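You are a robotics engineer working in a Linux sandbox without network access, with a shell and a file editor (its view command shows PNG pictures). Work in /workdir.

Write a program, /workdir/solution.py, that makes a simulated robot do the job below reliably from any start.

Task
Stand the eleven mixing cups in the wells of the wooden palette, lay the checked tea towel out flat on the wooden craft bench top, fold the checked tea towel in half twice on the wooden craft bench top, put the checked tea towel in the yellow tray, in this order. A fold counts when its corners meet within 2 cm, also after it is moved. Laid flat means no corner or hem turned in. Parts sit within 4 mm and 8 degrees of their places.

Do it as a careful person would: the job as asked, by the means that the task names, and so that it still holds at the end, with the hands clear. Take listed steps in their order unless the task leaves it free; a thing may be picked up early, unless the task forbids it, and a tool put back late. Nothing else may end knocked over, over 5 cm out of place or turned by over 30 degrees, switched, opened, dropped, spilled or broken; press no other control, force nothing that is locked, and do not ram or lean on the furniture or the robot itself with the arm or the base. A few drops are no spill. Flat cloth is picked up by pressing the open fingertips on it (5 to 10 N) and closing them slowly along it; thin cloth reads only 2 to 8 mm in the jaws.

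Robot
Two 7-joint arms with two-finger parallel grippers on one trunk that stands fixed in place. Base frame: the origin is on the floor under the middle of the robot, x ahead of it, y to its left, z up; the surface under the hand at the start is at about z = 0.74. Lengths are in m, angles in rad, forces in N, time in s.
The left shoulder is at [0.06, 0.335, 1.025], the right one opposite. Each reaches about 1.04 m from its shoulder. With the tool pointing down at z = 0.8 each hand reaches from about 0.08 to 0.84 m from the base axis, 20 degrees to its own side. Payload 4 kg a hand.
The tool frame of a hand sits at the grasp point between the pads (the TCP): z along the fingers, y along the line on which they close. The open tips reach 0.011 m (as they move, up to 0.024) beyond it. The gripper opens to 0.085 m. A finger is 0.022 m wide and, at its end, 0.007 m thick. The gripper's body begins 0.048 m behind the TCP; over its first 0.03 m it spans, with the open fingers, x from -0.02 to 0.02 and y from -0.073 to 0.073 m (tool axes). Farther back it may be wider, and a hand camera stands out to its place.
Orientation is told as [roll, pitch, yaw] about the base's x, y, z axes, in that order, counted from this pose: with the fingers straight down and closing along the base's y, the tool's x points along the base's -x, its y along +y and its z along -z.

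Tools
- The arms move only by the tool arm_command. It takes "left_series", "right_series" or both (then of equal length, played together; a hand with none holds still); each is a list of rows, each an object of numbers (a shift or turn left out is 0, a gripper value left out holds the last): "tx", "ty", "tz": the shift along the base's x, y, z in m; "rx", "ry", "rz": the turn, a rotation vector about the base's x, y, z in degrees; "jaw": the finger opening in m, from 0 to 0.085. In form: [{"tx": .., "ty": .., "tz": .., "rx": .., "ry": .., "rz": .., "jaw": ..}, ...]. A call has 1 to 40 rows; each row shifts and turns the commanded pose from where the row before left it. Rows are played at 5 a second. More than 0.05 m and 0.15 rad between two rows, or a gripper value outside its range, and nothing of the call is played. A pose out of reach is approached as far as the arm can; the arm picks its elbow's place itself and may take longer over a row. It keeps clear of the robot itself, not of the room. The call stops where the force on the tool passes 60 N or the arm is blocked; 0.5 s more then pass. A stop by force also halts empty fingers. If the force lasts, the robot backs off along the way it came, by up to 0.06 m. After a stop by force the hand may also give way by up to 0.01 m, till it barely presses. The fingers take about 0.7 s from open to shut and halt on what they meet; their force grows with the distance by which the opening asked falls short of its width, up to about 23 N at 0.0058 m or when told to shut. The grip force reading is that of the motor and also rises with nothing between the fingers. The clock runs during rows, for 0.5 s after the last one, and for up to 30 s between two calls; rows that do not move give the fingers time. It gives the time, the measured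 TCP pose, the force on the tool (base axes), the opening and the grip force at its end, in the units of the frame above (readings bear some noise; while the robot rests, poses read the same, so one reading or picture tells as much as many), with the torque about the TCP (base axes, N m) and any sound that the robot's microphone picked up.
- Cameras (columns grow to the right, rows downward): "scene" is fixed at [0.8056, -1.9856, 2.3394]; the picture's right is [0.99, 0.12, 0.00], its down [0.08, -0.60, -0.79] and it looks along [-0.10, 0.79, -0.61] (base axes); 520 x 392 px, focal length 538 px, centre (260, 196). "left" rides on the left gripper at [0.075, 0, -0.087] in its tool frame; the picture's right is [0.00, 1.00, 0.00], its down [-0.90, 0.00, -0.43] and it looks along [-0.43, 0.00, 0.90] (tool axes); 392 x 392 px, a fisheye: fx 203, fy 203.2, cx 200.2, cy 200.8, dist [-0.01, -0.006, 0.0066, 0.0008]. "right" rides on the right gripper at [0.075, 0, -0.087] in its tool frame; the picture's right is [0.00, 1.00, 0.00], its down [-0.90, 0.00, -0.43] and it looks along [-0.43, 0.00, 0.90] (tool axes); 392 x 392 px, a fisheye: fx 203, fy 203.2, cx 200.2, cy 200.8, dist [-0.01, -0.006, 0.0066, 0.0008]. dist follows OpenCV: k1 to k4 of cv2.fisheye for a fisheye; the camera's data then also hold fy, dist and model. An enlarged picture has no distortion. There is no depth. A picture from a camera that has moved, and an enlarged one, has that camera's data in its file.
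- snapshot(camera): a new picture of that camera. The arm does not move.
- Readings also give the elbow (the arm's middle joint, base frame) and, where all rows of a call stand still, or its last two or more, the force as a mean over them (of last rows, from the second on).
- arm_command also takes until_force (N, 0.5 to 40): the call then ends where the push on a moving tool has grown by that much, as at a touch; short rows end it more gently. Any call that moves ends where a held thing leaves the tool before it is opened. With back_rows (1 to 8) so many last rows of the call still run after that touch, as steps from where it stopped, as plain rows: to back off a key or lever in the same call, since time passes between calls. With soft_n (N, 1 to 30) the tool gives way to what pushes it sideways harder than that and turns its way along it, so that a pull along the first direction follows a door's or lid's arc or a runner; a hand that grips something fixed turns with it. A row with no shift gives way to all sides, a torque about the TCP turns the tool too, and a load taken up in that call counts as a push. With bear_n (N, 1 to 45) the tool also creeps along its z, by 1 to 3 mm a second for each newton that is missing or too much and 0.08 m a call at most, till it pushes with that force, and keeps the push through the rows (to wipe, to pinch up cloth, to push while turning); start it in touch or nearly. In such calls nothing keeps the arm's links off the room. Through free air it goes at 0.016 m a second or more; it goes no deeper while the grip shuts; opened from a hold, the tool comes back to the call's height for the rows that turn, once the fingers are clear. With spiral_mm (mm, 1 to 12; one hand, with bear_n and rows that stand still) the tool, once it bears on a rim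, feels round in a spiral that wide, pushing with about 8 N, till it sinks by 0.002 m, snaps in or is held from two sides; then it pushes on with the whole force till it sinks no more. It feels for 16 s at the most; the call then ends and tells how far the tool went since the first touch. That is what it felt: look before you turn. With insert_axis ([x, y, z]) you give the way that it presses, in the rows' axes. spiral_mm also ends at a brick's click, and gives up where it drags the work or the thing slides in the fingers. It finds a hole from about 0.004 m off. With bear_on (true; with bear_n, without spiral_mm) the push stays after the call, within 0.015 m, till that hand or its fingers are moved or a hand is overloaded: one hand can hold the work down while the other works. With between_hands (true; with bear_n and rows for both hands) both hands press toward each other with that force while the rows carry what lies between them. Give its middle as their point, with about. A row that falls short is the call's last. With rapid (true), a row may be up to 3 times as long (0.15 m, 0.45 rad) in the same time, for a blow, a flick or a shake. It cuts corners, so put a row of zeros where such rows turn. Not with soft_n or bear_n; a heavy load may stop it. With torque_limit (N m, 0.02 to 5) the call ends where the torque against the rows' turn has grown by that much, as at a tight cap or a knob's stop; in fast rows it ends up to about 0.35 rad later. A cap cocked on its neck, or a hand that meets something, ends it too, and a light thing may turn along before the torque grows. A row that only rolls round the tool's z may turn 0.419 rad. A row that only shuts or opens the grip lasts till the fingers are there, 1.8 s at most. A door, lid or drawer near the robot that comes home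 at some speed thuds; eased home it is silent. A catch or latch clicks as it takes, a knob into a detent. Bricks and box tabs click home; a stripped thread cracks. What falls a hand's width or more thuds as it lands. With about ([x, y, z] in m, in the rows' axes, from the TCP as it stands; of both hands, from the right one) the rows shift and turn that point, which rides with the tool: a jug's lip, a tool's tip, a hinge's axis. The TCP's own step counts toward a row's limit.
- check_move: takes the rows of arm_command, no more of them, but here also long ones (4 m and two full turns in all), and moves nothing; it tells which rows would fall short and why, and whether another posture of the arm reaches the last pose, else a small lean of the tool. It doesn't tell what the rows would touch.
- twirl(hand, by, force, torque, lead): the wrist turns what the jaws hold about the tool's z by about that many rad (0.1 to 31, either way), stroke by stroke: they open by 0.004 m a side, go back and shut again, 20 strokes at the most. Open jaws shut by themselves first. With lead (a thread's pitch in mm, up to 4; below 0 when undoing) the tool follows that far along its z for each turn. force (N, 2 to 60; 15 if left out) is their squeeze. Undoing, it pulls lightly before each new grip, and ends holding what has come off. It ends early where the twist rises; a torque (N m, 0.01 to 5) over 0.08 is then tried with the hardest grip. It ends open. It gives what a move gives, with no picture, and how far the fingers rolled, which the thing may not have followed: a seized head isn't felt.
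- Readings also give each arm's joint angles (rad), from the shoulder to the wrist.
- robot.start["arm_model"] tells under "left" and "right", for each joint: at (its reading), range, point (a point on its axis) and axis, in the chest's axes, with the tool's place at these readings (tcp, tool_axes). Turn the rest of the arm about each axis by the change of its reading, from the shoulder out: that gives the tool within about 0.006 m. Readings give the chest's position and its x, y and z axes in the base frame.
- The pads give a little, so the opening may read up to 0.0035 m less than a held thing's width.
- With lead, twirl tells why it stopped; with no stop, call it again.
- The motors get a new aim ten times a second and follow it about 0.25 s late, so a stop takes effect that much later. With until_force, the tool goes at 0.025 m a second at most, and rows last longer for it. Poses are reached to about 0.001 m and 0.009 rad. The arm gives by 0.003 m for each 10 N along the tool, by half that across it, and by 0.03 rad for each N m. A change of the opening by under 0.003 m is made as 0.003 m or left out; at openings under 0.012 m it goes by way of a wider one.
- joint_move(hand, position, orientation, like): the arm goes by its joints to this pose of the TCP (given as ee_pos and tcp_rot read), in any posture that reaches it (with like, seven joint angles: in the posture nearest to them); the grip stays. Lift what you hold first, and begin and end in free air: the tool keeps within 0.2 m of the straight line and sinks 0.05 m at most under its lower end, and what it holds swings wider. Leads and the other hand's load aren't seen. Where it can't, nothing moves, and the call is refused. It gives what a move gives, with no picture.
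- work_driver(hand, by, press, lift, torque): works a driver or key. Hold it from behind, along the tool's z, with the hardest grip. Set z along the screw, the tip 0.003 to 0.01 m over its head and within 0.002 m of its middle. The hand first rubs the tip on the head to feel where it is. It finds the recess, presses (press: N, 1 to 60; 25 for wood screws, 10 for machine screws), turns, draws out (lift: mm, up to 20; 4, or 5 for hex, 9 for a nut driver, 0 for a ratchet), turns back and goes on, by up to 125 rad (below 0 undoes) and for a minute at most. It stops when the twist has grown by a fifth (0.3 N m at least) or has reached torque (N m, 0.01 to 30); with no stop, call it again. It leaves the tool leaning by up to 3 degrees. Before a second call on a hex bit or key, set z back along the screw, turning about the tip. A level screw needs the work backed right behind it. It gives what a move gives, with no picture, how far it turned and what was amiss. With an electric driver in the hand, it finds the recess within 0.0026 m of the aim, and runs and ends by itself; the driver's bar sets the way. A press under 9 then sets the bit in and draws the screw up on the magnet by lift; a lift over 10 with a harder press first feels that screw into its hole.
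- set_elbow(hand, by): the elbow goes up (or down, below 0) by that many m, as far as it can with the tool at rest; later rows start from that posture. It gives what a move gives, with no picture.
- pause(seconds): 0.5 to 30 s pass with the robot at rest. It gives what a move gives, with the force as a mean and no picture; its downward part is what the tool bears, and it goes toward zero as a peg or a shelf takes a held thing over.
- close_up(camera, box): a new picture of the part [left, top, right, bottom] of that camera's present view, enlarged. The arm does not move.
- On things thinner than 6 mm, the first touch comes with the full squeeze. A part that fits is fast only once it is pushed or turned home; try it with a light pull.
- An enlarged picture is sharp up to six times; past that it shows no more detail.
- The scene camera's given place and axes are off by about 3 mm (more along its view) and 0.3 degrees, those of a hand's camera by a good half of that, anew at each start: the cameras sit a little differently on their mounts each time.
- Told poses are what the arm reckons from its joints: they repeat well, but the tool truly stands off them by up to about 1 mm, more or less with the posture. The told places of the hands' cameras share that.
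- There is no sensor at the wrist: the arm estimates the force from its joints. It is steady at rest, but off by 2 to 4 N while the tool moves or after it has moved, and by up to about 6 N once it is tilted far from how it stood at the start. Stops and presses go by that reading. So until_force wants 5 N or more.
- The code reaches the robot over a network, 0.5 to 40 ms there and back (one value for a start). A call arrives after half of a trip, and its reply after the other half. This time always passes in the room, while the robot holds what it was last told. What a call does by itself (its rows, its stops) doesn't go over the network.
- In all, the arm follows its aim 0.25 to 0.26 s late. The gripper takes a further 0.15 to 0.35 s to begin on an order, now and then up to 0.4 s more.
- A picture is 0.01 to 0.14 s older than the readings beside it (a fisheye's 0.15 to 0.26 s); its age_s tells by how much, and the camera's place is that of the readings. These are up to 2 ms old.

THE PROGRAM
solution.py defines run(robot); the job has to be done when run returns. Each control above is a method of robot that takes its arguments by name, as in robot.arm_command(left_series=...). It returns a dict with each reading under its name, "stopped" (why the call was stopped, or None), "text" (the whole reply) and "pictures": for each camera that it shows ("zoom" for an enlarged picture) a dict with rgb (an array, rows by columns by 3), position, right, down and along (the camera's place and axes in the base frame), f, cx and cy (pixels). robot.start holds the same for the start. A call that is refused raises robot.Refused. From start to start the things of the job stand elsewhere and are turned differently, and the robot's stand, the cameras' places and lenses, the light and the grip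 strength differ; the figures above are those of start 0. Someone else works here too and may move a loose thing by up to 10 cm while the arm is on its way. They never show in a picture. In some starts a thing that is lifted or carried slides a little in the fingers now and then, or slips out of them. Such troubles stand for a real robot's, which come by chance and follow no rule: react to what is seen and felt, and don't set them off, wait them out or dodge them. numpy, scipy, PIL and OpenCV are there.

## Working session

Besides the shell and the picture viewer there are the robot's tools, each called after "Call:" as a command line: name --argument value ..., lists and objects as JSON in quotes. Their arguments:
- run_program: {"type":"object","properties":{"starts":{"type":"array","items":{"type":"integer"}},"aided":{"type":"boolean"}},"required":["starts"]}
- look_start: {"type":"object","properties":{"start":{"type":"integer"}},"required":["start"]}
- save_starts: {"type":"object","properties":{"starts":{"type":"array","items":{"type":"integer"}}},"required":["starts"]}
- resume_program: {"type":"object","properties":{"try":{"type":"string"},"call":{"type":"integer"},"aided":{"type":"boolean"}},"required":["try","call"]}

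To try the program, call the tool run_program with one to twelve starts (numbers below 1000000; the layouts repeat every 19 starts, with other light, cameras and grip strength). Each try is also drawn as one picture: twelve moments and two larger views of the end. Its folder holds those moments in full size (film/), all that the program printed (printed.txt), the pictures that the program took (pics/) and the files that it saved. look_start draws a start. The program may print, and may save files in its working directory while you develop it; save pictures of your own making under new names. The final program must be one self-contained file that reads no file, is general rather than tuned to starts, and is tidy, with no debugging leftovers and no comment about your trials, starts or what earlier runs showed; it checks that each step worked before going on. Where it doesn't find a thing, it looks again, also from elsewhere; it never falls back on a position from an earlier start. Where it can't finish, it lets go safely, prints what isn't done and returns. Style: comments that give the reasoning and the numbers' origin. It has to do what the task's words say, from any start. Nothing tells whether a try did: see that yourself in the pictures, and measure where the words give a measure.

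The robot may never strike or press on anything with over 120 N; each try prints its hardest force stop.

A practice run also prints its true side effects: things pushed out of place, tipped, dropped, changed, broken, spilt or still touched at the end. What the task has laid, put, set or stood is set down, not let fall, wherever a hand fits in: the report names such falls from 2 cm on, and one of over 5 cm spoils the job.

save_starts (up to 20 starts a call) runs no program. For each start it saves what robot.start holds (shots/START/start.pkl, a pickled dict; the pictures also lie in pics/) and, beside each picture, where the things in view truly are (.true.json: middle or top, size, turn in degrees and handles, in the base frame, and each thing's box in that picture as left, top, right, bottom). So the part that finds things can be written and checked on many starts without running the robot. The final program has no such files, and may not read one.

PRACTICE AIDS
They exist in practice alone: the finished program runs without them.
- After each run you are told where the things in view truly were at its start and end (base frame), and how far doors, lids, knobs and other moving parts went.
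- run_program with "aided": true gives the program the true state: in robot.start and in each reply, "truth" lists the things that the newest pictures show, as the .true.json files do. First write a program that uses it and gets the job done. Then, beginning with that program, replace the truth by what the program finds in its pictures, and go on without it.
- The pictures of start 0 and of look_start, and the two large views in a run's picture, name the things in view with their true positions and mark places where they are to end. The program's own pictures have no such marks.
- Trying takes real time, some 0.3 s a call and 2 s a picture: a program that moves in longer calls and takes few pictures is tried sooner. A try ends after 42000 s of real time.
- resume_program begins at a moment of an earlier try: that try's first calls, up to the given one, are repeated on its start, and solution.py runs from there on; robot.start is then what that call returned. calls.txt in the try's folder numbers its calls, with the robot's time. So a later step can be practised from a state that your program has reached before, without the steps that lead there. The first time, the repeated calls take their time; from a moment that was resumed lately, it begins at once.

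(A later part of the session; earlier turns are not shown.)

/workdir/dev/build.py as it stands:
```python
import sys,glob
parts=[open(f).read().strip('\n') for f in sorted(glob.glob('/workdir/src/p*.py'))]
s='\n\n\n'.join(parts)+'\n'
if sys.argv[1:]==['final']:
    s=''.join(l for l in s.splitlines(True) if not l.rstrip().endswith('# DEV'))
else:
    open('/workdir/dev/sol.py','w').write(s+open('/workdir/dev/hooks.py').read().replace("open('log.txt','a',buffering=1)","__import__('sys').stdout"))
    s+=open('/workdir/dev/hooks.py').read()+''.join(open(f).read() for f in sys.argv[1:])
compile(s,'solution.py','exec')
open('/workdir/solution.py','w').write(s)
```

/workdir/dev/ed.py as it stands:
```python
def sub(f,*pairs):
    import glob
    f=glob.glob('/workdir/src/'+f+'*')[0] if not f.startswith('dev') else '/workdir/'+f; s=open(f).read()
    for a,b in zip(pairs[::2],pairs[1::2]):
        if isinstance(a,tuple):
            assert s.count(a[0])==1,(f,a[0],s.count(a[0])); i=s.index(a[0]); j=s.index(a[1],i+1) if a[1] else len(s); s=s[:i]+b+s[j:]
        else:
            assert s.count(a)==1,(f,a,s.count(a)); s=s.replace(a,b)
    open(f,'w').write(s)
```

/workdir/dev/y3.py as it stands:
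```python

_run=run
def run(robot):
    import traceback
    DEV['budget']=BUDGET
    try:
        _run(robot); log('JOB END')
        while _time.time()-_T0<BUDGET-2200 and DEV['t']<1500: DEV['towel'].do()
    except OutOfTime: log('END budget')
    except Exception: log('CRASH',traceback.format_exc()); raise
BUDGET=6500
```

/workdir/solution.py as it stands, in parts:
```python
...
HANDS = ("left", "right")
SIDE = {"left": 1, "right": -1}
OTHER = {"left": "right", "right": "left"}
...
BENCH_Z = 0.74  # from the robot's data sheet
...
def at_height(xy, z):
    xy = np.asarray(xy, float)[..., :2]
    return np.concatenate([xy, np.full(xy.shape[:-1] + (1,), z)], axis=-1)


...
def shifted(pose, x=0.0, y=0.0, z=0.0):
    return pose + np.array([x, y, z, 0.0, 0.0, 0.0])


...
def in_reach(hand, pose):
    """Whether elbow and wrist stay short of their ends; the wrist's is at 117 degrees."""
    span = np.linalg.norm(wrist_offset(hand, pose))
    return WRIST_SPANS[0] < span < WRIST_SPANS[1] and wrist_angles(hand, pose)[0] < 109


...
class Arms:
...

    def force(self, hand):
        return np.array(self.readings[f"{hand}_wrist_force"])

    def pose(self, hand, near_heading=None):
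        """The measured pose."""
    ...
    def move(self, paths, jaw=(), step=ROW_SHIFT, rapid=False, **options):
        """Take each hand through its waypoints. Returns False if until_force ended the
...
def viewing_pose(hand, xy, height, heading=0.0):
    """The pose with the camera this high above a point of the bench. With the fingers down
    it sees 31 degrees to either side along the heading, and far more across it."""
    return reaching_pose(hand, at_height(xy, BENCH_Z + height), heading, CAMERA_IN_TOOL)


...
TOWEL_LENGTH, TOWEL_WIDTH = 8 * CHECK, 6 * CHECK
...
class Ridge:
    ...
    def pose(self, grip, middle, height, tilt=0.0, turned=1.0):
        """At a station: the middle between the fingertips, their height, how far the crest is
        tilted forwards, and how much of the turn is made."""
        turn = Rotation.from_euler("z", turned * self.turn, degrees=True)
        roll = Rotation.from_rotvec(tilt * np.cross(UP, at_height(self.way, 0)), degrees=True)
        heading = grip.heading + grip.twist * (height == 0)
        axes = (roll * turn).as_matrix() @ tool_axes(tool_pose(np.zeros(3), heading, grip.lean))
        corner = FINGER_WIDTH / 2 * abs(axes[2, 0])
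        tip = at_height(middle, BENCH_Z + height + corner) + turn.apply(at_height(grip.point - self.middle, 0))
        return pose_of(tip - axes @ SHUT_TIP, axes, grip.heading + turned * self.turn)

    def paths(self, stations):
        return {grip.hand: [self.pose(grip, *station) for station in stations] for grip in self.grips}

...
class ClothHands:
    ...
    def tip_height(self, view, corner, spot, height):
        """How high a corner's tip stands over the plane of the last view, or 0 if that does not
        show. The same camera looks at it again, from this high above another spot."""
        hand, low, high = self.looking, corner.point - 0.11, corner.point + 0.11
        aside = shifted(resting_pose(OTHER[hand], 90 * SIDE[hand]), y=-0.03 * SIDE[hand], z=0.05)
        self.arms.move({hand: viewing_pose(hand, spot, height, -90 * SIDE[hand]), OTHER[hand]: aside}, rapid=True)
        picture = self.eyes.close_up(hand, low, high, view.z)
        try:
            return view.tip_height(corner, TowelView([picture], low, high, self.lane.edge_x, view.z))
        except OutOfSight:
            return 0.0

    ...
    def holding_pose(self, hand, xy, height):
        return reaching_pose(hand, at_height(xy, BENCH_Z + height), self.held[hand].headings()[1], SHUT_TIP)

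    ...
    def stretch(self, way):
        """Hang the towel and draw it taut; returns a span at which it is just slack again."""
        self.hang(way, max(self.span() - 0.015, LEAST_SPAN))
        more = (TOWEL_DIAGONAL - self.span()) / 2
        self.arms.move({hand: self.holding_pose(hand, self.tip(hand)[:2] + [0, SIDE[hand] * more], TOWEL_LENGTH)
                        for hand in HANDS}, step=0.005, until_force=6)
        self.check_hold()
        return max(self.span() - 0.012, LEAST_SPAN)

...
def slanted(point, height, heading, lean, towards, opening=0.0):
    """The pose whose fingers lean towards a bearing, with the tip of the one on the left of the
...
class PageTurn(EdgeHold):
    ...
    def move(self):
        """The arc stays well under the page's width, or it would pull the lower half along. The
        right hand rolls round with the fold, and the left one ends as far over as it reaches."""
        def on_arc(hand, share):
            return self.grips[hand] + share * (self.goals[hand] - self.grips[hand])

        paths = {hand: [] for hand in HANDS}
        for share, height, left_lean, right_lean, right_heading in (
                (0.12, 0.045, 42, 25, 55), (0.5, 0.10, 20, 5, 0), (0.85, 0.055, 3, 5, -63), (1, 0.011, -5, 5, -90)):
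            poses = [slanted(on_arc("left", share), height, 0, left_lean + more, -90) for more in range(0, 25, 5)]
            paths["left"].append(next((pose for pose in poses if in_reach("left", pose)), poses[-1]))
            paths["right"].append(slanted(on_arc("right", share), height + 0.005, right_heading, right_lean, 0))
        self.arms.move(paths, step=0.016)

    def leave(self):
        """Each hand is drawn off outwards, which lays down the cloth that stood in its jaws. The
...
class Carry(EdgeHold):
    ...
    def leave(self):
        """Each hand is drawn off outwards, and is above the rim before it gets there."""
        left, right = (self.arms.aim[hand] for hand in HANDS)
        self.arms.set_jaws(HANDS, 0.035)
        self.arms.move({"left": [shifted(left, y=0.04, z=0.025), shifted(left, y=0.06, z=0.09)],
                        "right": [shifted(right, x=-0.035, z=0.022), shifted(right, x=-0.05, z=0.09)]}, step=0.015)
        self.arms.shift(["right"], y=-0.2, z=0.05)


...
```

```bash
cd /workdir && python3 - <<'EOF'
import sys; sys.path.insert(0,'dev')
from ed import sub
sub('p1','''    def force(self, hand):
        return np.array(self.readings[f"{hand}_wrist_force"])

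''','''    def force(self, hand): return np.array(self.readings[f"{hand}_wrist_force"])  # DEV
''')
sub('p7','''        tip = at_height(middle, BENCH_Z + height + corner) + turn.apply(at_height(grip.point - self.middle, 0))
''','''        from_middle = turn.apply(at_height(grip.point - self.middle, 0))
        tip = at_height(middle, BENCH_Z + height + corner) + from_middle
''','''        self.arms.move({hand: viewing_pose(hand, spot, height, -90 * SIDE[hand]), OTHER[hand]: aside}, rapid=True)
''','''        over = viewing_pose(hand, spot, height, -90 * SIDE[hand])
        self.arms.move({hand: over, OTHER[hand]: aside}, rapid=True)
''','''        self.arms.move({hand: self.holding_pose(hand, self.tip(hand)[:2] + [0, SIDE[hand] * more], TOWEL_LENGTH)
                        for hand in HANDS}, step=0.005, until_force=6)
''','''        apart = {hand: self.holding_pose(hand, self.tip(hand)[:2] + [0, SIDE[hand] * more], TOWEL_LENGTH)
                 for hand in HANDS}
        self.arms.move(apart, step=0.005, until_force=6)
''')
sub('p8',('''                (0.12, 0.045, 42, 25, 55), (0.5''','''        self.arms.move(paths, step=0.016)'''),
'''                (0.12, 0.045, 42, 25, 55), (0.5, 0.10, 20, 5, 0),
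                (0.85, 0.055, 3, 5, -63), (1, 0.011, -5, 5, -90)):
            left, right = (self.grips[hand] + share * (self.goals[hand] - self.grips[hand]) for hand in HANDS)
            poses = [slanted(left, height, 0, left_lean + more, -90) for more in range(0, 25, 5)]
            paths["left"].append(next((pose for pose in poses if in_reach("left", pose)), poses[-1]))
            paths["right"].append(slanted(right, height + 0.005, right_heading, right_lean, 0))
''','''        def on_arc(hand, share):
            return self.grips[hand] + share * (self.goals[hand] - self.grips[hand])

''','',
'''        self.arms.move({"left": [shifted(left, y=0.04, z=0.025), shifted(left, y=0.06, z=0.09)],
                        "right": [shifted(right, x=-0.035, z=0.022), shifted(right, x=-0.05, z=0.09)]}, step=0.015)
''','''        self.arms.move({"left": [shifted(left, y=0.04, z=0.025), shifted(left, y=0.06, z=0.09)],
                        "right": [shifted(right, x=-0.035, z=0.022), shifted(right, x=-0.05, z=0.09)]},
                       step=0.015)
''')
sub('dev/y3.py',"BUDGET=6500","BUDGET=6000")
EOF
python3 dev/build.py final && awk 'length>110{print NR": "length}' solution.py; python3 dev/build.py dev/y3.py
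```

```text
(no output)
```

Call:
run_program --starts '[748,749,750,751,752,753,754,755,756,757,758,759]' --aided true

```text
start 748: the program ran to its end; ended at 1399 s after 900 calls; force stops 0; side effects: towel tray was pushed out of place; picture: runs/084_start748/film.png
truly, at the start (base frame, m): mixing cup middle [0.345, -0.265, 0.756], turned -15.0 degrees; mixing cup middle [0.306, -0.384, 0.756], turned -84.0 degrees; mixing cup middle [0.302, -0.48, 0.756], turned 67.0 degrees; mixing cup middle [0.345, -0.532, 0.764], turned -67.0 degrees; mixing cup middle [0.447, -0.341, 0.764], turned -95.0 degrees; mixing cup middle [0.402, -0.417, 0.764], turned 132.0 degrees; mixing cup middle [0.424, -0.496, 0.764], turned -90.0 degrees; mixing cup middle [0.473, -0.281, 0.758], turned -147.0 degrees; mixing cup middle [0.48, -0.397, 0.764], turned -90.0 degrees; mixing cup middle [0.48, -0.463, 0.764], turned -90.0 degrees; mixing cup middle [0.48, -0.529, 0.764], turned -90.0 degrees; checked tea towel middle [0.537, -0.111, 0.758], its own corners [[0.526, -0.122, 0.741], [0.477, -0.033, 0.741], [0.52, -0.011, 0.749], [0.627, -0.194, 0.741]], 30% lying open; wooden craft bench top top [0.695, -0.105, 0.74], turned -90.0 degrees; towel tray top [0.548, 0.223, 0.744], turned -116.0 degrees; cup board middle [0.51, -0.43, 0.748], turned -90.0 degrees; wooden palette middle [0.6, -0.43, 0.758], turned -90.0 degrees
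truly, at the end (base frame, m): mixing cup middle [0.552, -0.457, 0.769], turned 100.0 degrees; mixing cup middle [0.553, -0.404, 0.769], turned 72.0 degrees; mixing cup middle [0.553, -0.353, 0.769], turned 102.0 degrees; mixing cup middle [0.6, -0.379, 0.769], turned -67.0 degrees; mixing cup middle [0.649, -0.352, 0.769], turned -95.0 degrees; mixing cup middle [0.601, -0.43, 0.769], turned 132.0 degrees; mixing cup middle [0.601, -0.482, 0.769], turned -90.0 degrees; mixing cup middle [0.552, -0.508, 0.769], turned 29.0 degrees; mixing cup middle [0.648, -0.456, 0.769], turned -90.0 degrees; mixing cup middle [0.647, -0.508, 0.769], turned -90.0 degrees; mixing cup middle [0.649, -0.404, 0.769], turned -90.0 degrees; checked tea towel middle [0.406, -0.016, 0.749], its own corners [[0.585, 0.099, 0.746], [0.417, -0.155, 0.756], [0.376, -0.204, 0.741], [0.377, 0.159, 0.744]], 43% lying open; wooden craft bench top top [0.695, -0.105, 0.74], turned -90.0 degrees; towel tray top [0.549, 0.376, 0.744], turned -90.0 degrees; yellow tray middle [0.549, 0.376, 0.752], turned -90.0 degrees
Trying again, because stopped in row 15 (left hand): the held thing left the tool; the commanded pose is now the measured one.
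Trying again, because stopped in row 13 (left hand): the held thing left the tool; the commanded pose is now the measured one.
Trying again, because stopped in row 15 (left hand): the held thing left the tool; the commanded pose is now the measured one.
Trying again, because the corners of the folded towel do not meet.

start 749: the program ran to its end; ended at 2186 s after 1797 calls; force stops 0; side effects: cup towel on the floor; picture: runs/084_start749/film.png
truly, at the start (base frame, m): mixing cup middle [0.413, -0.396, 0.764], turned -87.0 degrees; mixing cup middle [0.418, -0.447, 0.764], turned -90.0 degrees; mixing cup middle [0.418, -0.513, 0.764], turned -90.0 degrees; mixing cup middle [0.418, -0.579, 0.764], turned -90.0 degrees; mixing cup middle [0.474, -0.414, 0.764], turned -90.0 degrees; mixing cup middle [0.474, -0.48, 0.764], turned -90.0 degrees; mixing cup middle [0.474, -0.546, 0.764], turned -90.0 degrees; mixing cup middle [0.539, -0.359, 0.764], turned 171.0 degrees; mixing cup middle [0.534, -0.467, 0.764], turned -54.0 degrees; mixing cup middle [0.469, -0.598, 0.764], turned -20.0 degrees; mixing cup middle [0.53, -0.579, 0.764], turned -90.0 degrees; checked tea towel middle [0.652, -0.198, 0.759], its own corners [[0.615, -0.238, 0.741], [0.587, -0.115, 0.741], [0.631, -0.101, 0.741], [0.739, -0.264, 0.741]], 32% lying open; wooden craft bench top top [0.745, -0.155, 0.74], turned -90.0 degrees; towel tray top [0.614, 0.078, 0.744], turned -119.0 degrees; yellow tray middle [0.614, 0.078, 0.752], turned -119.0 degrees; cup board middle [0.56, -0.48, 0.748], turned -90.0 degrees
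truly, at the end (base frame, m): mixing cup middle [0.603, -0.402, 0.769], turned -87.0 degrees; mixing cup middle [0.603, -0.454, 0.769], turned -45.0 degrees; mixing cup middle [0.603, -0.558, 0.769], turned -90.0 degrees; mixing cup middle [0.602, -0.506, 0.769], turned -90.0 degrees; mixing cup middle [0.651, -0.532, 0.769], turned -90.0 degrees; mixing cup middle [0.65, -0.48, 0.769], turned -90.0 degrees; mixing cup middle [0.699, -0.402, 0.769], turned -135.0 degrees; mixing cup middle [0.698, -0.559, 0.769], turned 172.0 degrees; mixing cup middle [0.698, -0.506, 0.769], turned -55.0 degrees; mixing cup middle [0.651, -0.428, 0.769], turned -20.0 degrees; mixing cup middle [0.698, -0.454, 0.769], turned -90.0 degrees; wooden craft bench top top [0.745, -0.155, 0.74], turned -90.0 degrees; towel tray top [0.613, 0.08, 0.744], turned -119.0 degrees; cup board middle [0.56, -0.48, 0.748], turned -90.0 degrees; wooden palette middle [0.65, -0.48, 0.758], turned -90.0 degrees; yellow tray middle [0.613, 0.08, 0.752], turned -119.0 degrees
.
Trying again, because the towel is not in sight.
Trying again, because the towel is not in sight.
Trying again, because the towel is not in sight.
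Trying again, because the towel is not in sight.
Trying again, because the towel is not in sight.
Trying again, because the towel is not in sight.
Trying again, because the towel is not in sight.
Trying again, because the towel is not in sight.
Trying again, because the towel does not lie flat.
Trying again, because the towel is not in sight.
Trying again, because the towel is not in sight.
Trying again, because the towel is not in sight.
Trying again, because the towel is not in sight.
Trying again, because the towel is not in sight.
Trying again, because the towel is not in sight.
Trying again, because the towel is not in sight.
Trying again, because the towel is not in sight.
Trying again, because the towel is not in sight.
Trying again, because the towel is not in sight.
Trying again, because the towel is not in sight.
Trying again, because the towel is not in sight.
Trying again, because the towel does not lie flat.
Trying again, because the towel is not in sight.
Trying again, because the towel is not in sight.
Trying again, because the towel is not in sight.
Trying again, because the towel is not in sight.
Trying again, because the towel is not in sight.
Trying again, because the towel is not in sight.
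Trying again, because the towel is not in sight.
Trying again, because the towel is not in sight.
Trying again, because the towel is not in sight.
Trying again, because the towel is not in sight.
Trying again, because the towel is not in sight.
Trying again, because the towel is not in sight.
Trying again, because the towel does not lie flat.
Trying again, because the towel is not in sight.
Trying again, because the towel is not in sight.
Trying again, because the towel is not in sight.
Trying again, because the towel is not in sight.
Trying again, because the towel is not in sight.
Trying again, because the towel is not in sight.
Trying again, because the towel is not in sight.
Trying again, because the towel is not in sight.
Trying again, because the towel is not in sight.
Trying again, because the towel is not in sight.
Trying again, because the towel is not in sight.
Trying again, because the towel is not in sight.
Trying again, because the towel does not lie flat.
Done: stand the cups in the wells.
NOT done: lay the towel out flat.
NOT done: fold the towel twice.
NOT done: put the towel in the tray.

start 750: the program ran to its end; ended at 1488 s after 1069 calls; force stops 0; side effects: towel tray was pushed out of place; picture: runs/084_start750/film.png
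truly, at the start (base frame, m): mixing cup middle [0.318, -0.331, 0.764], turned -90.0 degrees; mixing cup middle [0.318, -0.397, 0.764], turned -90.0 degrees; mixing cup middle [0.255, -0.47, 0.756], turned -90.0 degrees; mixing cup middle [0.318, -0.529, 0.764], turned -90.0 degrees; mixing cup middle [0.374, -0.324, 0.764], turned 180.0 degrees; mixing cup middle [0.441, -0.506, 0.764], turned 73.0 degrees; mixing cup middle [0.374, -0.496, 0.764], turned -90.0 degrees; mixing cup middle [0.43, -0.296, 0.764], turned 91.0 degrees; mixing cup middle [0.43, -0.397, 0.764], turned -90.0 degrees; mixing cup middle [0.42, -0.45, 0.764], turned -179.0 degrees; mixing cup middle [0.389, -0.548, 0.764], turned 99.0 degrees; checked tea towel middle [0.537, -0.16, 0.757], its own corners [[0.498, -0.223, 0.741], [0.468, -0.08, 0.741], [0.525, -0.077, 0.741], [0.665, -0.236, 0.741]], 32% lying open; wooden craft bench top top [0.645, -0.105, 0.74], turned -90.0 degrees; towel tray top [0.43, 0.187, 0.744], turned -87.0 degrees; wooden palette middle [0.55, -0.43, 0.758], turned -90.0 degrees; cup board middle [0.46, -0.43, 0.748], turned -90.0 degrees
truly, at the end (base frame, m): mixing cup middle [0.503, -0.404, 0.769], turned -90.0 degrees; mixing cup middle [0.503, -0.508, 0.769], turned -90.0 degrees; mixing cup middle [0.502, -0.352, 0.769], turned -33.0 degrees; mixing cup middle [0.503, -0.456, 0.769], turned -90.0 degrees; mixing cup middle [0.55, -0.43, 0.769], turned -180.0 degrees; mixing cup middle [0.598, -0.508, 0.769], turned 72.0 degrees; mixing cup middle [0.55, -0.378, 0.769], turned -90.0 degrees; mixing cup middle [0.598, -0.456, 0.769], turned 91.0 degrees; mixing cup middle [0.599, -0.403, 0.769], turned -119.0 degrees; mixing cup middle [0.598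, -0.352, 0.769], turned -179.0 degrees; mixing cup middle [0.551, -0.481, 0.769], turned 129.0 degrees; checked tea towel middle [0.601, -0.009, 0.744], its own corners [[0.466, -0.207, 0.741], [0.474, 0.184, 0.741], [0.722, 0.187, 0.741], [0.711, -0.204, 0.741]], 86% lying open; wooden craft bench top top [0.645, -0.105, 0.74], turned -90.0 degrees; towel tray top [0.43, 0.375, 0.744], turned -90.0 degrees; yellow tray middle [0.43, 0.375, 0.752], turned -90.0 degrees
Done: stand the cups in the wells.
Done: lay the towel out flat.
Done: fold the towel twice.
Done: put the towel in the tray.
Trying again, because the left hand holds no cloth.
Trying again, because the left hand holds no cloth.
Trying again, because the right hand holds no cloth.

start 751: the program ran to its end; ended at 1435 s after 1039 calls; force stops 0; side effects: towel tray was pushed out of place; picture: runs/084_start751/film.png
truly, at the start (base frame, m): mixing cup middle [0.418, -0.381, 0.764], turned -90.0 degrees; mixing cup middle [0.418, -0.447, 0.764], turned -90.0 degrees; mixing cup middle [0.418, -0.513, 0.764], turned -90.0 degrees; mixing cup middle [0.418, -0.579, 0.764], turned -90.0 degrees; mixing cup middle [0.478, -0.315, 0.756], turned -177.0 degrees; mixing cup middle [0.474, -0.48, 0.764], turned -90.0 degrees; mixing cup middle [0.474, -0.546, 0.764], turned -90.0 degrees; mixing cup middle [0.53, -0.381, 0.764], turned -90.0 degrees; mixing cup middle [0.53, -0.447, 0.764], turned -90.0 degrees; mixing cup middle [0.478, -0.423, 0.764], turned 105.0 degrees; mixing cup middle [0.53, -0.579, 0.764], turned -90.0 degrees; checked tea towel middle [0.652, -0.183, 0.757], its own corners [[0.614, -0.223, 0.741], [0.572, -0.101, 0.753], [0.622, -0.093,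 0.741], [0.783, -0.215, 0.741]], 32% lying open; towel tray top [0.548, 0.173, 0.744], turned -84.0 degrees; yellow tray middle [0.548, 0.173, 0.752], turned -84.0 degrees; cup board middle [0.56, -0.48, 0.748], turned -90.0 degrees; wooden palette middle [0.65, -0.48, 0.758], turned -90.0 degrees
truly, at the end (base frame, m): mixing cup middle [0.603, -0.455, 0.769], turned -90.0 degrees; mixing cup middle [0.602, -0.506, 0.769], turned -89.0 degrees; mixing cup middle [0.65, -0.429, 0.769], turned -90.0 degrees; mixing cup middle [0.603, -0.558, 0.769], turned -89.0 degrees; mixing cup middle [0.602, -0.402, 0.769], turned 51.0 degrees; mixing cup middle [0.649, -0.533, 0.769], turned -90.0 degrees; mixing cup middle [0.65, -0.481, 0.769], turned -89.0 degrees; mixing cup middle [0.698, -0.507, 0.769], turned -90.0 degrees; mixing cup middle [0.697, -0.559, 0.769], turned -90.0 degrees; mixing cup middle [0.699, -0.402, 0.769], turned 74.0 degrees; mixing cup middle [0.699, -0.455, 0.769], turned -90.0 degrees; checked tea towel middle [0.44, -0.039, 0.746], its own corners [[0.608, -0.222, 0.751], [0.4, -0.008, 0.743], [0.338, 0.178, 0.744], [0.376, -0.195, 0.742]], 49% lying open; wooden craft bench top top [0.745, -0.155, 0.74], turned -90.0 degrees; towel tray top [0.548, 0.376, 0.744], turned -90.0 degrees; yellow tray middle [0.548, 0.376, 0.752], turned -90.0 degrees
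Trying again, because stopped in row 2 (right hand): the held thing left the tool; the commanded pose is now the measured one.
Trying again, because the corners of the folded towel do not meet.
Trying again, because the corners of the folded towel do not meet.
Trying again, because the right hand holds no cloth.

start 752: the program ran to its end; ended at 1506 s after 1066 calls; force stops 0; side effects: towel tray was pushed out of place; picture: runs/084_start752/film.png
truly, at the start (base frame, m): mixing cup middle [0.368, -0.381, 0.764], turned -90.0 degrees; mixing cup middle [0.304, -0.443, 0.756], turned -91.0 degrees; mixing cup middle [0.372, -0.501, 0.764], turned 5.0 degrees; mixing cup middle [0.368, -0.579, 0.764], turned -90.0 degrees; mixing cup middle [0.424, -0.414, 0.764], turned -90.0 degrees; mixing cup middle [0.424, -0.48, 0.764], turned -90.0 degrees; mixing cup middle [0.424, -0.546, 0.764], turned -90.0 degrees; mixing cup middle [0.421, -0.363, 0.764], turned -1.0 degrees; mixing cup middle [0.48, -0.447, 0.764], turned -90.0 degrees; mixing cup middle [0.48, -0.513, 0.764], turned -90.0 degrees; mixing cup middle [0.48, -0.579, 0.764], turned -90.0 degrees; checked tea towel middle [0.561, -0.141, 0.757], its own corners [[0.527, -0.194, 0.745], [0.498, -0.045, 0.741], [0.529, -0.031, 0.758], [0.681, -0.23, 0.741]], 31% lying open; wooden craft bench top top [0.695, -0.155, 0.74], turned -90.0 degrees; towel tray top [0.507, 0.115, 0.744], turned -62.0 degrees; yellow tray middle [0.507, 0.115, 0.752], turned -62.0 degrees; cup board middle [0.51, -0.48, 0.748], turned -90.0 degrees
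truly, at the end (base frame, m): mixing cup middle [0.552, -0.454, 0.769], turned -90.0 degrees; mixing cup middle [0.553, -0.403, 0.769], turned 72.0 degrees; mixing cup middle [0.553, -0.557, 0.769], turned 4.0 degrees; mixing cup middle [0.552, -0.506, 0.769], turned -90.0 degrees; mixing cup middle [0.649, -0.401, 0.769], turned -45.0 degrees; mixing cup middle [0.602, -0.531, 0.769], turned -91.0 degrees; mixing cup middle [0.6, -0.479, 0.769], turned -95.0 degrees; mixing cup middle [0.601, -0.427, 0.769], turned -1.0 degrees; mixing cup middle [0.648, -0.505, 0.769], turned -90.0 degrees; mixing cup middle [0.649, -0.453, 0.769], turned -90.0 degrees; mixing cup middle [0.649, -0.558, 0.769], turned -90.0 degrees; checked tea towel middle [0.651, -0.018, 0.744], its own corners [[0.712, 0.232, 0.748], [0.502, -0.092, 0.741], [0.723, -0.259, 0.763], [0.516, 0.035, 0.741]], 55% lying open; wooden craft bench top top [0.695, -0.155, 0.74], turned -90.0 degrees; towel tray top [0.508, 0.375, 0.744], turned -90.0 degrees; yellow tray middle [0.508, 0.375, 0.752], turned -90.0 degrees
Trying again, because stopped in row 2 (right hand): the held thing left the tool; the commanded pose is now the measured one.
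Trying again, because the right hand holds no cloth.
Done: stand the cups in the wells.
Done: lay the towel out flat.
Done: fold the towel twice.
Done: put the towel in the tray.
Trying again, because the left hand holds no cloth.
Trying again, because the corners of the folded towel do not meet.
Trying again, because the left hand holds no cloth.

start 753: the program ran to its end; ended at 1103 s after 836 calls; force stops 0; side effects: none; picture: runs/084_start753/film.png
truly, at the start (base frame, m): mixing cup middle [0.349, -0.29, 0.764], turned -65.0 degrees; mixing cup middle [0.35, -0.347, 0.764], turned -13.0 degrees; mixing cup middle [0.32, -0.409, 0.758], turned -118.0 degrees; mixing cup middle [0.363, -0.491, 0.764], turned -48.0 degrees; mixing cup middle [0.424, -0.314, 0.764], turned -90.0 degrees; mixing cup middle [0.424, -0.38, 0.764], turned -90.0 degrees; mixing cup middle [0.424, -0.446, 0.764], turned -90.0 degrees; mixing cup middle [0.523, -0.212, 0.756], turned 7.0 degrees; mixing cup middle [0.48, -0.347, 0.764], turned -90.0 degrees; mixing cup middle [0.48, -0.413, 0.764], turned -90.0 degrees; mixing cup middle [0.48, -0.479, 0.764], turned -90.0 degrees; checked tea towel middle [0.582, -0.093, 0.757], its own corners [[0.558, -0.13, 0.741], [0.527, 0.016, 0.747], [0.579, 0.001, 0.753], [0.689, -0.182, 0.741]], 28% lying open; wooden craft bench top top [0.695, -0.055, 0.74], turned -90.0 degrees; towel tray top [0.529, 0.286, 0.744], turned -61.0 degrees; yellow tray middle [0.529, 0.286, 0.752], turned -61.0 degrees; cup board middle [0.51, -0.38, 0.748], turned -90.0 degrees
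truly, at the end (base frame, m): mixing cup middle [0.553, -0.406, 0.769], turned -66.0 degrees; mixing cup middle [0.553, -0.458, 0.769], turned 17.0 degrees; mixing cup middle [0.552, -0.302, 0.769], turned 152.0 degrees; mixing cup middle [0.6, -0.328, 0.769], turned -48.0 degrees; mixing cup middle [0.599, -0.433, 0.769], turned -79.0 degrees; mixing cup middle [0.601, -0.38, 0.769], turned -90.0 degrees; mixing cup middle [0.649, -0.301, 0.769], turned -90.0 degrees; mixing cup middle [0.553, -0.354, 0.769], turned -108.0 degrees; mixing cup middle [0.649, -0.458, 0.769], turned -90.0 degrees; mixing cup middle [0.648, -0.406, 0.769], turned -90.0 degrees; mixing cup middle [0.649, -0.354, 0.769], turned -90.0 degrees; checked tea towel middle [0.538, 0.29, 0.748], its own corners [[0.659, 0.288, 0.749], [0.652, 0.287, 0.745], [0.653, 0.284, 0.753], [0.655, 0.283, 0.748]], 27% lying open; wooden craft bench top top [0.695, -0.055, 0.74], turned -90.0 degrees; towel tray top [0.529, 0.287, 0.744], turned -61.0 degrees; cup board middle [0.51, -0.38, 0.748], turned -90.0 degrees; wooden palette middle [0.6, -0.38, 0.758], turned -90.0 degrees
Trying again, because the corners of the folded towel do not meet.
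Trying again, because stopped in row 2 (left hand): the held thing left the tool; the commanded pose is now the measured one.
Done: stand the cups in the wells.
Done: lay the towel out flat.
Done: fold the towel twice.
Done: put the towel in the tray.

start 754: the program ran to its end; ended at 1541 s after 1119 calls; force stops 0; side effects: towel tray was pushed out of place; picture: runs/084_start754/film.png
truly, at the start (base frame, m): mixing cup middle [0.249, -0.314, 0.764], turned -139.0 degrees; mixing cup middle [0.268, -0.397, 0.764], turned -90.0 degrees; mixing cup middle [0.268, -0.463, 0.764], turned -90.0 degrees; mixing cup middle [0.268, -0.529, 0.764], turned -90.0 degrees; mixing cup middle [0.323, -0.343, 0.764], turned 157.0 degrees; mixing cup middle [0.324, -0.43, 0.764], turned -90.0 degrees; mixing cup middle [0.324, -0.496, 0.764], turned -90.0 degrees; mixing cup middle [0.432, -0.261, 0.756], turned -3.0 degrees; mixing cup middle [0.38, -0.397, 0.764], turned -90.0 degrees; mixing cup middle [0.379, -0.476, 0.764], turned 79.0 degrees; mixing cup middle [0.38, -0.529, 0.764], turned -90.0 degrees; checked tea towel middle [0.49, -0.088, 0.756], its own corners [[0.463, -0.129, 0.741], [0.426, -0.006, 0.741], [0.456, 0.018, 0.75], [0.61, -0.179, 0.741]], 30% lying open; wooden craft bench top top [0.595, -0.105, 0.74], turned -90.0 degrees; towel tray top [0.453, 0.175, 0.744], turned -99.0 degrees; wooden palette middle [0.5, -0.43, 0.758], turned -90.0 degrees; cup board middle [0.41, -0.43, 0.748], turned -90.0 degrees
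truly, at the end (base frame, m): mixing cup middle [0.452, -0.405, 0.769], turned -139.0 degrees; mixing cup middle [0.452, -0.508, 0.769], turned -90.0 degrees; mixing cup middle [0.452, -0.456, 0.769], turned -90.0 degrees; mixing cup middle [0.5, -0.379, 0.769], turned -90.0 degrees; mixing cup middle [0.501, -0.43, 0.769], turned 157.0 degrees; mixing cup middle [0.5, -0.482, 0.769], turned -90.0 degrees; mixing cup middle [0.549, -0.353, 0.769], turned -90.0 degrees; mixing cup middle [0.453, -0.352, 0.769], turned -179.0 degrees; mixing cup middle [0.548, -0.509, 0.769], turned -90.0 degrees; mixing cup middle [0.548, -0.405, 0.769], turned 78.0 degrees; mixing cup middle [0.547, -0.457, 0.769], turned -45.0 degrees; checked tea towel middle [0.612, -0.03, 0.75], its own corners [[0.697, -0.182, 0.743], [0.676, -0.125, 0.746], [0.726, 0.139, 0.751], [0.484, -0.084, 0.751]], 43% lying open; wooden craft bench top top [0.595, -0.105, 0.74], turned -90.0 degrees; towel tray top [0.453, 0.375, 0.744], turned -90.0 degrees; yellow tray middle [0.453, 0.375, 0.752], turned -90.0 degrees
Trying again, because the hand holds no cup.
Done: stand the cups in the wells.
Done: lay the towel out flat.
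Done: fold the towel twice.
Done: put the towel in the tray.
Trying again, because the right hand holds no cloth.
Trying again, because the corners of the folded towel do not meet.

start 755: the program ran to its end; ended at 1276 s after 909 calls; force stops 0; side effects: none; picture: runs/084_start755/film.png
truly, at the start (base frame, m): mixing cup middle [0.308, -0.263, 0.756], turned 8.0 degrees; mixing cup middle [0.318, -0.397, 0.764], turned -90.0 degrees; mixing cup middle [0.318, -0.463, 0.764], turned -90.0 degrees; mixing cup middle [0.318, -0.529, 0.764], turned -90.0 degrees; mixing cup middle [0.375, -0.3, 0.764], turned 99.0 degrees; mixing cup middle [0.374, -0.43, 0.764], turned -90.0 degrees; mixing cup middle [0.374, -0.496, 0.764], turned -90.0 degrees; mixing cup middle [0.43, -0.331, 0.764], turned -90.0 degrees; mixing cup middle [0.43, -0.397, 0.764], turned -90.0 degrees; mixing cup middle [0.43, -0.463, 0.764], turned -90.0 degrees; mixing cup middle [0.43, -0.529, 0.764], turned -90.0 degrees; checked tea towel middle [0.496, -0.103, 0.756], its own corners [[0.459, -0.142, 0.741], [0.435, -0.01, 0.741], [0.521, -0.013, 0.751], [0.575, -0.209, 0.741]], 27% lying open; wooden craft bench top top [0.645, -0.105, 0.74], turned -90.0 degrees; towel tray top [0.401, 0.229, 0.744], turned -88.0 degrees; wooden palette middle [0.55, -0.43, 0.758], turned -90.0 degrees; cup board middle [0.46, -0.43, 0.748], turned -90.0 degrees
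truly, at the end (base frame, m): mixing cup middle [0.502, -0.352, 0.769], turned -146.0 degrees; mixing cup middle [0.502, -0.403, 0.769], turned -89.0 degrees; mixing cup middle [0.502, -0.456, 0.769], turned -90.0 degrees; mixing cup middle [0.502, -0.508, 0.769], turned -90.0 degrees; mixing cup middle [0.55, -0.481, 0.769], turned 99.0 degrees; mixing cup middle [0.551, -0.377, 0.769], turned -90.0 degrees; mixing cup middle [0.55, -0.429, 0.769], turned -90.0 degrees; mixing cup middle [0.597, -0.404, 0.769], turned -90.0 degrees; mixing cup middle [0.599, -0.352, 0.769], turned -90.0 degrees; mixing cup middle [0.598, -0.508, 0.769], turned -90.0 degrees; mixing cup middle [0.598, -0.456, 0.769], turned -90.0 degrees; checked tea towel middle [0.41, 0.228, 0.749], its own corners [[0.508, 0.158, 0.747], [0.504, 0.164, 0.751], [0.501, 0.17, 0.745], [0.504, 0.157, 0.745]], 26% lying open; wooden craft bench top top [0.645, -0.105, 0.74], turned -90.0 degrees; towel tray top [0.401, 0.228, 0.744], turned -88.0 degrees; cup board middle [0.46, -0.43, 0.748], turned -90.0 degrees; wooden palette middle [0.55, -0.43, 0.758], turned -90.0 degrees
Trying again, because the corners of the folded towel do not meet.
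Done: stand the cups in the wells.
Done: lay the towel out flat.
Done: fold the towel twice.
Done: put the towel in the tray.

start 756: the program ran to its end; ended at 1347 s after 1018 calls; force stops 0; side effects: none; picture: runs/084_start756/film.png
truly, at the start (base frame, m): mixing cup middle [0.586, -0.313, 0.756], turned 180.0 degrees; mixing cup middle [0.418, -0.447, 0.764], turned -90.0 degrees; mixing cup middle [0.418, -0.513, 0.764], turned -90.0 degrees; mixing cup middle [0.418, -0.579, 0.764], turned -90.0 degrees; mixing cup middle [0.494, -0.37, 0.764], turned -14.0 degrees; mixing cup middle [0.474, -0.48, 0.764], turned -90.0 degrees; mixing cup middle [0.474, -0.546, 0.764], turned -90.0 degrees; mixing cup middle [0.472, -0.61, 0.764], turned -158.0 degrees; mixing cup middle [0.53, -0.447, 0.764], turned -90.0 degrees; mixing cup middle [0.53, -0.513, 0.764], turned -90.0 degrees; mixing cup middle [0.53, -0.579, 0.764], turned -90.0 degrees; checked tea towel middle [0.652, -0.144, 0.758], its own corners [[0.628, -0.175, 0.741], [0.595, -0.044, 0.741], [0.657, -0.084, 0.742], [0.755, -0.223, 0.741]], 31% lying open; wooden craft bench top top [0.745, -0.155, 0.74], turned -90.0 degrees; towel tray top [0.582, 0.157, 0.744], turned -86.0 degrees; yellow tray middle [0.582, 0.157, 0.752], turned -86.0 degrees; cup board middle [0.56, -0.48, 0.748], turned -90.0 degrees
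truly, at the end (base frame, m): mixing cup middle [0.603, -0.402, 0.769], turned -71.0 degrees; mixing cup middle [0.602, -0.506, 0.769], turned -90.0 degrees; mixing cup middle [0.603, -0.454, 0.769], turned -90.0 degrees; mixing cup middle [0.602, -0.558, 0.769], turned -90.0 degrees; mixing cup middle [0.698, -0.401, 0.769], turned -13.0 degrees; mixing cup middle [0.65, -0.48, 0.769], turned -90.0 degrees; mixing cup middle [0.651, -0.532, 0.769], turned -90.0 degrees; mixing cup middle [0.65, -0.428, 0.769], turned -158.0 degrees; mixing cup middle [0.698, -0.454, 0.769], turned -90.0 degrees; mixing cup middle [0.699, -0.558, 0.769], turned -90.0 degrees; mixing cup middle [0.698, -0.506, 0.769], turned -90.0 degrees; checked tea towel middle [0.582, 0.158, 0.748], its own corners [[0.673, 0.091, 0.745], [0.676, 0.092, 0.753], [0.681, 0.089, 0.756], [0.675, 0.096, 0.762]], 26% lying open; wooden craft bench top top [0.745, -0.155, 0.74], turned -90.0 degrees; towel tray top [0.585, 0.161, 0.744], turned -86.0 degrees; yellow tray middle [0.585, 0.161, 0.752], turned -86.0 degrees; cup board middle [0.56, -0.48, 0.748], turned -90.0 degrees
Trying again, because the right hand holds no cloth.
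Trying again, because the right hand holds no cloth.
Done: stand the cups in the wells.
Done: lay the towel out flat.
Done: fold the towel twice.
Done: put the towel in the tray.

start 757: the program ran to its end; ended at 1203 s after 852 calls; force stops 0; side effects: none; picture: runs/084_start757/film.png
truly, at the start (base frame, m): mixing cup middle [0.206, -0.328, 0.756], turned -88.0 degrees; mixing cup middle [0.268, -0.397, 0.764], turned -90.0 degrees; mixing cup middle [0.247, -0.505, 0.764], turned -130.0 degrees; mixing cup middle [0.384, -0.521, 0.764], turned 14.0 degrees; mixing cup middle [0.316, -0.333, 0.764], turned 92.0 degrees; mixing cup middle [0.324, -0.43, 0.764], turned -90.0 degrees; mixing cup middle [0.324, -0.496, 0.764], turned -90.0 degrees; mixing cup middle [0.38, -0.331, 0.764], turned -90.0 degrees; mixing cup middle [0.38, -0.397, 0.764], turned -90.0 degrees; mixing cup middle [0.38, -0.463, 0.764], turned -90.0 degrees; mixing cup middle [0.322, -0.547, 0.764], turned 3.0 degrees; checked tea towel middle [0.484, -0.094, 0.758], its own corners [[0.461, -0.132, 0.741], [0.429, 0.01, 0.741], [0.45, 0.005, 0.747], [0.591, -0.184, 0.741]], 31% lying open; wooden craft bench top top [0.595, -0.105, 0.74], turned -90.0 degrees; towel tray top [0.371, 0.213, 0.744], turned -83.0 degrees; wooden palette middle [0.5, -0.43, 0.758], turned -90.0 degrees; cup board middle [0.41, -0.43, 0.748], turned -90.0 degrees
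truly, at the end (base frame, m): mixing cup middle [0.452, -0.353, 0.769], turned 34.0 degrees; mixing cup middle [0.452, -0.456, 0.769], turned -90.0 degrees; mixing cup middle [0.452, -0.404, 0.769], turned -130.0 degrees; mixing cup middle [0.547, -0.508, 0.769], turned 14.0 degrees; mixing cup middle [0.453, -0.508, 0.769], turned 92.0 degrees; mixing cup middle [0.5, -0.482, 0.769], turned -90.0 degrees; mixing cup middle [0.5, -0.431, 0.769], turned -44.0 degrees; mixing cup middle [0.548, -0.404, 0.769], turned -90.0 degrees; mixing cup middle [0.547, -0.456, 0.769], turned -90.0 degrees; mixing cup middle [0.548, -0.352, 0.769], turned -90.0 degrees; mixing cup middle [0.501, -0.378, 0.769], turned 2.0 degrees; checked tea towel middle [0.379, 0.207, 0.75], its own corners [[0.488, 0.168, 0.75], [0.484, 0.167, 0.749], [0.487, 0.168, 0.746], [0.479, 0.169, 0.745]], 25% lying open; towel tray top [0.37, 0.215, 0.744], turned -84.0 degrees; cup board middle [0.41, -0.43, 0.748], turned -90.0 degrees; wooden palette middle [0.5, -0.43, 0.758], turned -90.0 degrees; yellow tray middle [0.37, 0.215, 0.752], turned -84.0 degrees
Trying again, because the right hand holds no cloth.
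Trying again, because stopped in row 11 (right hand): the held thing left the tool; the commanded pose is now the measured one.
Trying again, because stopped in row 14 (right hand): the held thing left the tool; the commanded pose is now the measured one.
Trying again, because the corners of the folded towel do not meet.
Trying again, because stopped in row 8 (right hand): the held thing left the tool; the commanded pose is now the measured one.
Trying again, because stopped in row 2 (right hand): the held thing left the tool; the commanded pose is now the measured one.
Done: stand the cups in the wells.
Done: lay the towel out flat.
Done: fold the towel twice.
Done: put the towel in the tray.

start 758: the program ran to its end; ended at 1526 s after 1092 calls; force stops 0; side effects: none; picture: runs/084_start758/film.png
truly, at the start (base frame, m): mixing cup middle [0.305, -0.213, 0.756], turned -174.0 degrees; mixing cup middle [0.366, -0.448, 0.764], turned 179.0 degrees; mixing cup middle [0.318, -0.413, 0.764], turned -90.0 degrees; mixing cup middle [0.306, -0.469, 0.764], turned 138.0 degrees; mixing cup middle [0.374, -0.314, 0.764], turned -90.0 degrees; mixing cup middle [0.374, -0.38, 0.764], turned -90.0 degrees; mixing cup middle [0.377, -0.498, 0.764], turned 10.0 degrees; mixing cup middle [0.435, -0.251, 0.764], turned 22.0 degrees; mixing cup middle [0.43, -0.347, 0.764], turned -90.0 degrees; mixing cup middle [0.43, -0.413, 0.764], turned -90.0 degrees; mixing cup middle [0.43, -0.479, 0.764], turned -90.0 degrees; checked tea towel middle [0.531, -0.104, 0.755], its own corners [[0.502, -0.133, 0.741], [0.483, 0.001, 0.744], [0.55, -0.014, 0.741], [0.609, -0.189, 0.741]], 35% lying open; wooden craft bench top top [0.645, -0.055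, 0.74], turned -90.0 degrees; towel tray top [0.481, 0.239, 0.744], turned -60.0 degrees; cup board middle [0.46, -0.38, 0.748], turned -90.0 degrees; yellow tray middle [0.481, 0.239, 0.752], turned -60.0 degrees
truly, at the end (base frame, m): mixing cup middle [0.503, -0.302, 0.769], turned 7.0 degrees; mixing cup middle [0.503, -0.458, 0.769], turned 180.0 degrees; mixing cup middle [0.502, -0.406, 0.769], turned -120.0 degrees; mixing cup middle [0.502, -0.354, 0.769], turned 139.0 degrees; mixing cup middle [0.551, -0.38, 0.769], turned -90.0 degrees; mixing cup middle [0.551, -0.328, 0.769], turned -90.0 degrees; mixing cup middle [0.551, -0.432, 0.769], turned 39.0 degrees; mixing cup middle [0.598, -0.458, 0.769], turned 23.0 degrees; mixing cup middle [0.598, -0.354, 0.769], turned -90.0 degrees; mixing cup middle [0.598, -0.406, 0.769], turned -90.0 degrees; mixing cup middle [0.599, -0.302, 0.769], turned -90.0 degrees; checked tea towel middle [0.489, 0.24, 0.749], its own corners [[0.606, 0.248, 0.745], [0.6, 0.241, 0.745], [0.607, 0.24, 0.751], [0.603, 0.238, 0.745]], 26% lying open; towel tray top [0.481, 0.239, 0.744], turned -60.0 degrees; cup board middle [0.46, -0.38, 0.748], turned -90.0 degrees; wooden palette middle [0.55, -0.38, 0.758], turned -90.0 degrees; yellow tray middle [0.481, 0.239, 0.752], turned -60.0 degrees
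Trying again, because the right hand holds no cloth.
Trying again, because the corners of the folded towel do not meet.
Trying again, because the corners of the folded towel do not meet.
Done: stand the cups in the wells.
Done: lay the towel out flat.
Done: fold the towel twice.
Done: put the towel in the tray.

start 759: the program ran to its end; ended at 1348 s after 887 calls; force stops 0; side effects: towel tray was pushed out of place; picture: runs/084_start759/film.png
truly, at the start (base frame, m): mixing cup middle [0.318, -0.281, 0.764], turned -90.0 degrees; mixing cup middle [0.318, -0.347, 0.764], turned -90.0 degrees; mixing cup middle [0.293, -0.404, 0.764], turned 103.0 degrees; mixing cup middle [0.255, -0.49, 0.756], turned 91.0 degrees; mixing cup middle [0.374, -0.314, 0.764], turned -90.0 degrees; mixing cup middle [0.374, -0.38, 0.764], turned -90.0 degrees; mixing cup middle [0.37, -0.488, 0.764], turned -123.0 degrees; mixing cup middle [0.43, -0.281, 0.764], turned -90.0 degrees; mixing cup middle [0.43, -0.347, 0.764], turned -90.0 degrees; mixing cup middle [0.43, -0.413, 0.764], turned -90.0 degrees; mixing cup middle [0.43, -0.479, 0.764], turned -90.0 degrees; checked tea towel middle [0.485, -0.007, 0.756], its own corners [[0.465, -0.048, 0.741], [0.43, 0.086, 0.741], [0.453, 0.09, 0.757], [0.607, -0.096, 0.741]], 28% lying open; wooden craft bench top top [0.645, -0.055, 0.74], turned -90.0 degrees; towel tray top [0.488, 0.254, 0.744], turned -74.0 degrees; wooden palette middle [0.55, -0.38, 0.758], turned -90.0 degrees; cup board middle [0.46, -0.38, 0.748], turned -90.0 degrees
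truly, at the end (base frame, m): mixing cup middle [0.503, -0.458, 0.769], turned -90.0 degrees; mixing cup middle [0.503, -0.406, 0.769], turned -90.0 degrees; mixing cup middle [0.503, -0.354, 0.769], turned 105.0 degrees; mixing cup middle [0.502, -0.3, 0.769], turned -104.0 degrees; mixing cup middle [0.551, -0.432, 0.769], turned -90.0 degrees; mixing cup middle [0.551, -0.38, 0.769], turned -90.0 degrees; mixing cup middle [0.55, -0.327, 0.769], turned -123.0 degrees; mixing cup middle [0.598, -0.458, 0.769], turned -90.0 degrees; mixing cup middle [0.598, -0.354, 0.769], turned -90.0 degrees; mixing cup middle [0.598, -0.302, 0.769], turned -90.0 degrees; mixing cup middle [0.598, -0.407, 0.769], turned -90.0 degrees; checked tea towel middle [0.637, 0.071, 0.744], its own corners [[0.709, -0.158, 0.752], [0.723, 0.186, 0.752], [0.452, 0.232, 0.751], [0.622, 0.097, 0.765]], 43% lying open; wooden craft bench top top [0.645, -0.055, 0.74], turned -90.0 degrees; towel tray top [0.487, 0.376, 0.744], turned -90.0 degrees; yellow tray middle [0.487, 0.376, 0.752], turned -90.0 degrees; wooden palette middle [0.55, -0.379, 0.758], turned -90.0 degrees
Trying again, because the right hand holds no cloth.
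Done: stand the cups in the wells.
Done: lay the towel out flat.
Done: fold the towel twice.
Done: put the towel in the tray.
Trying again, because the left hand holds no cloth.
```

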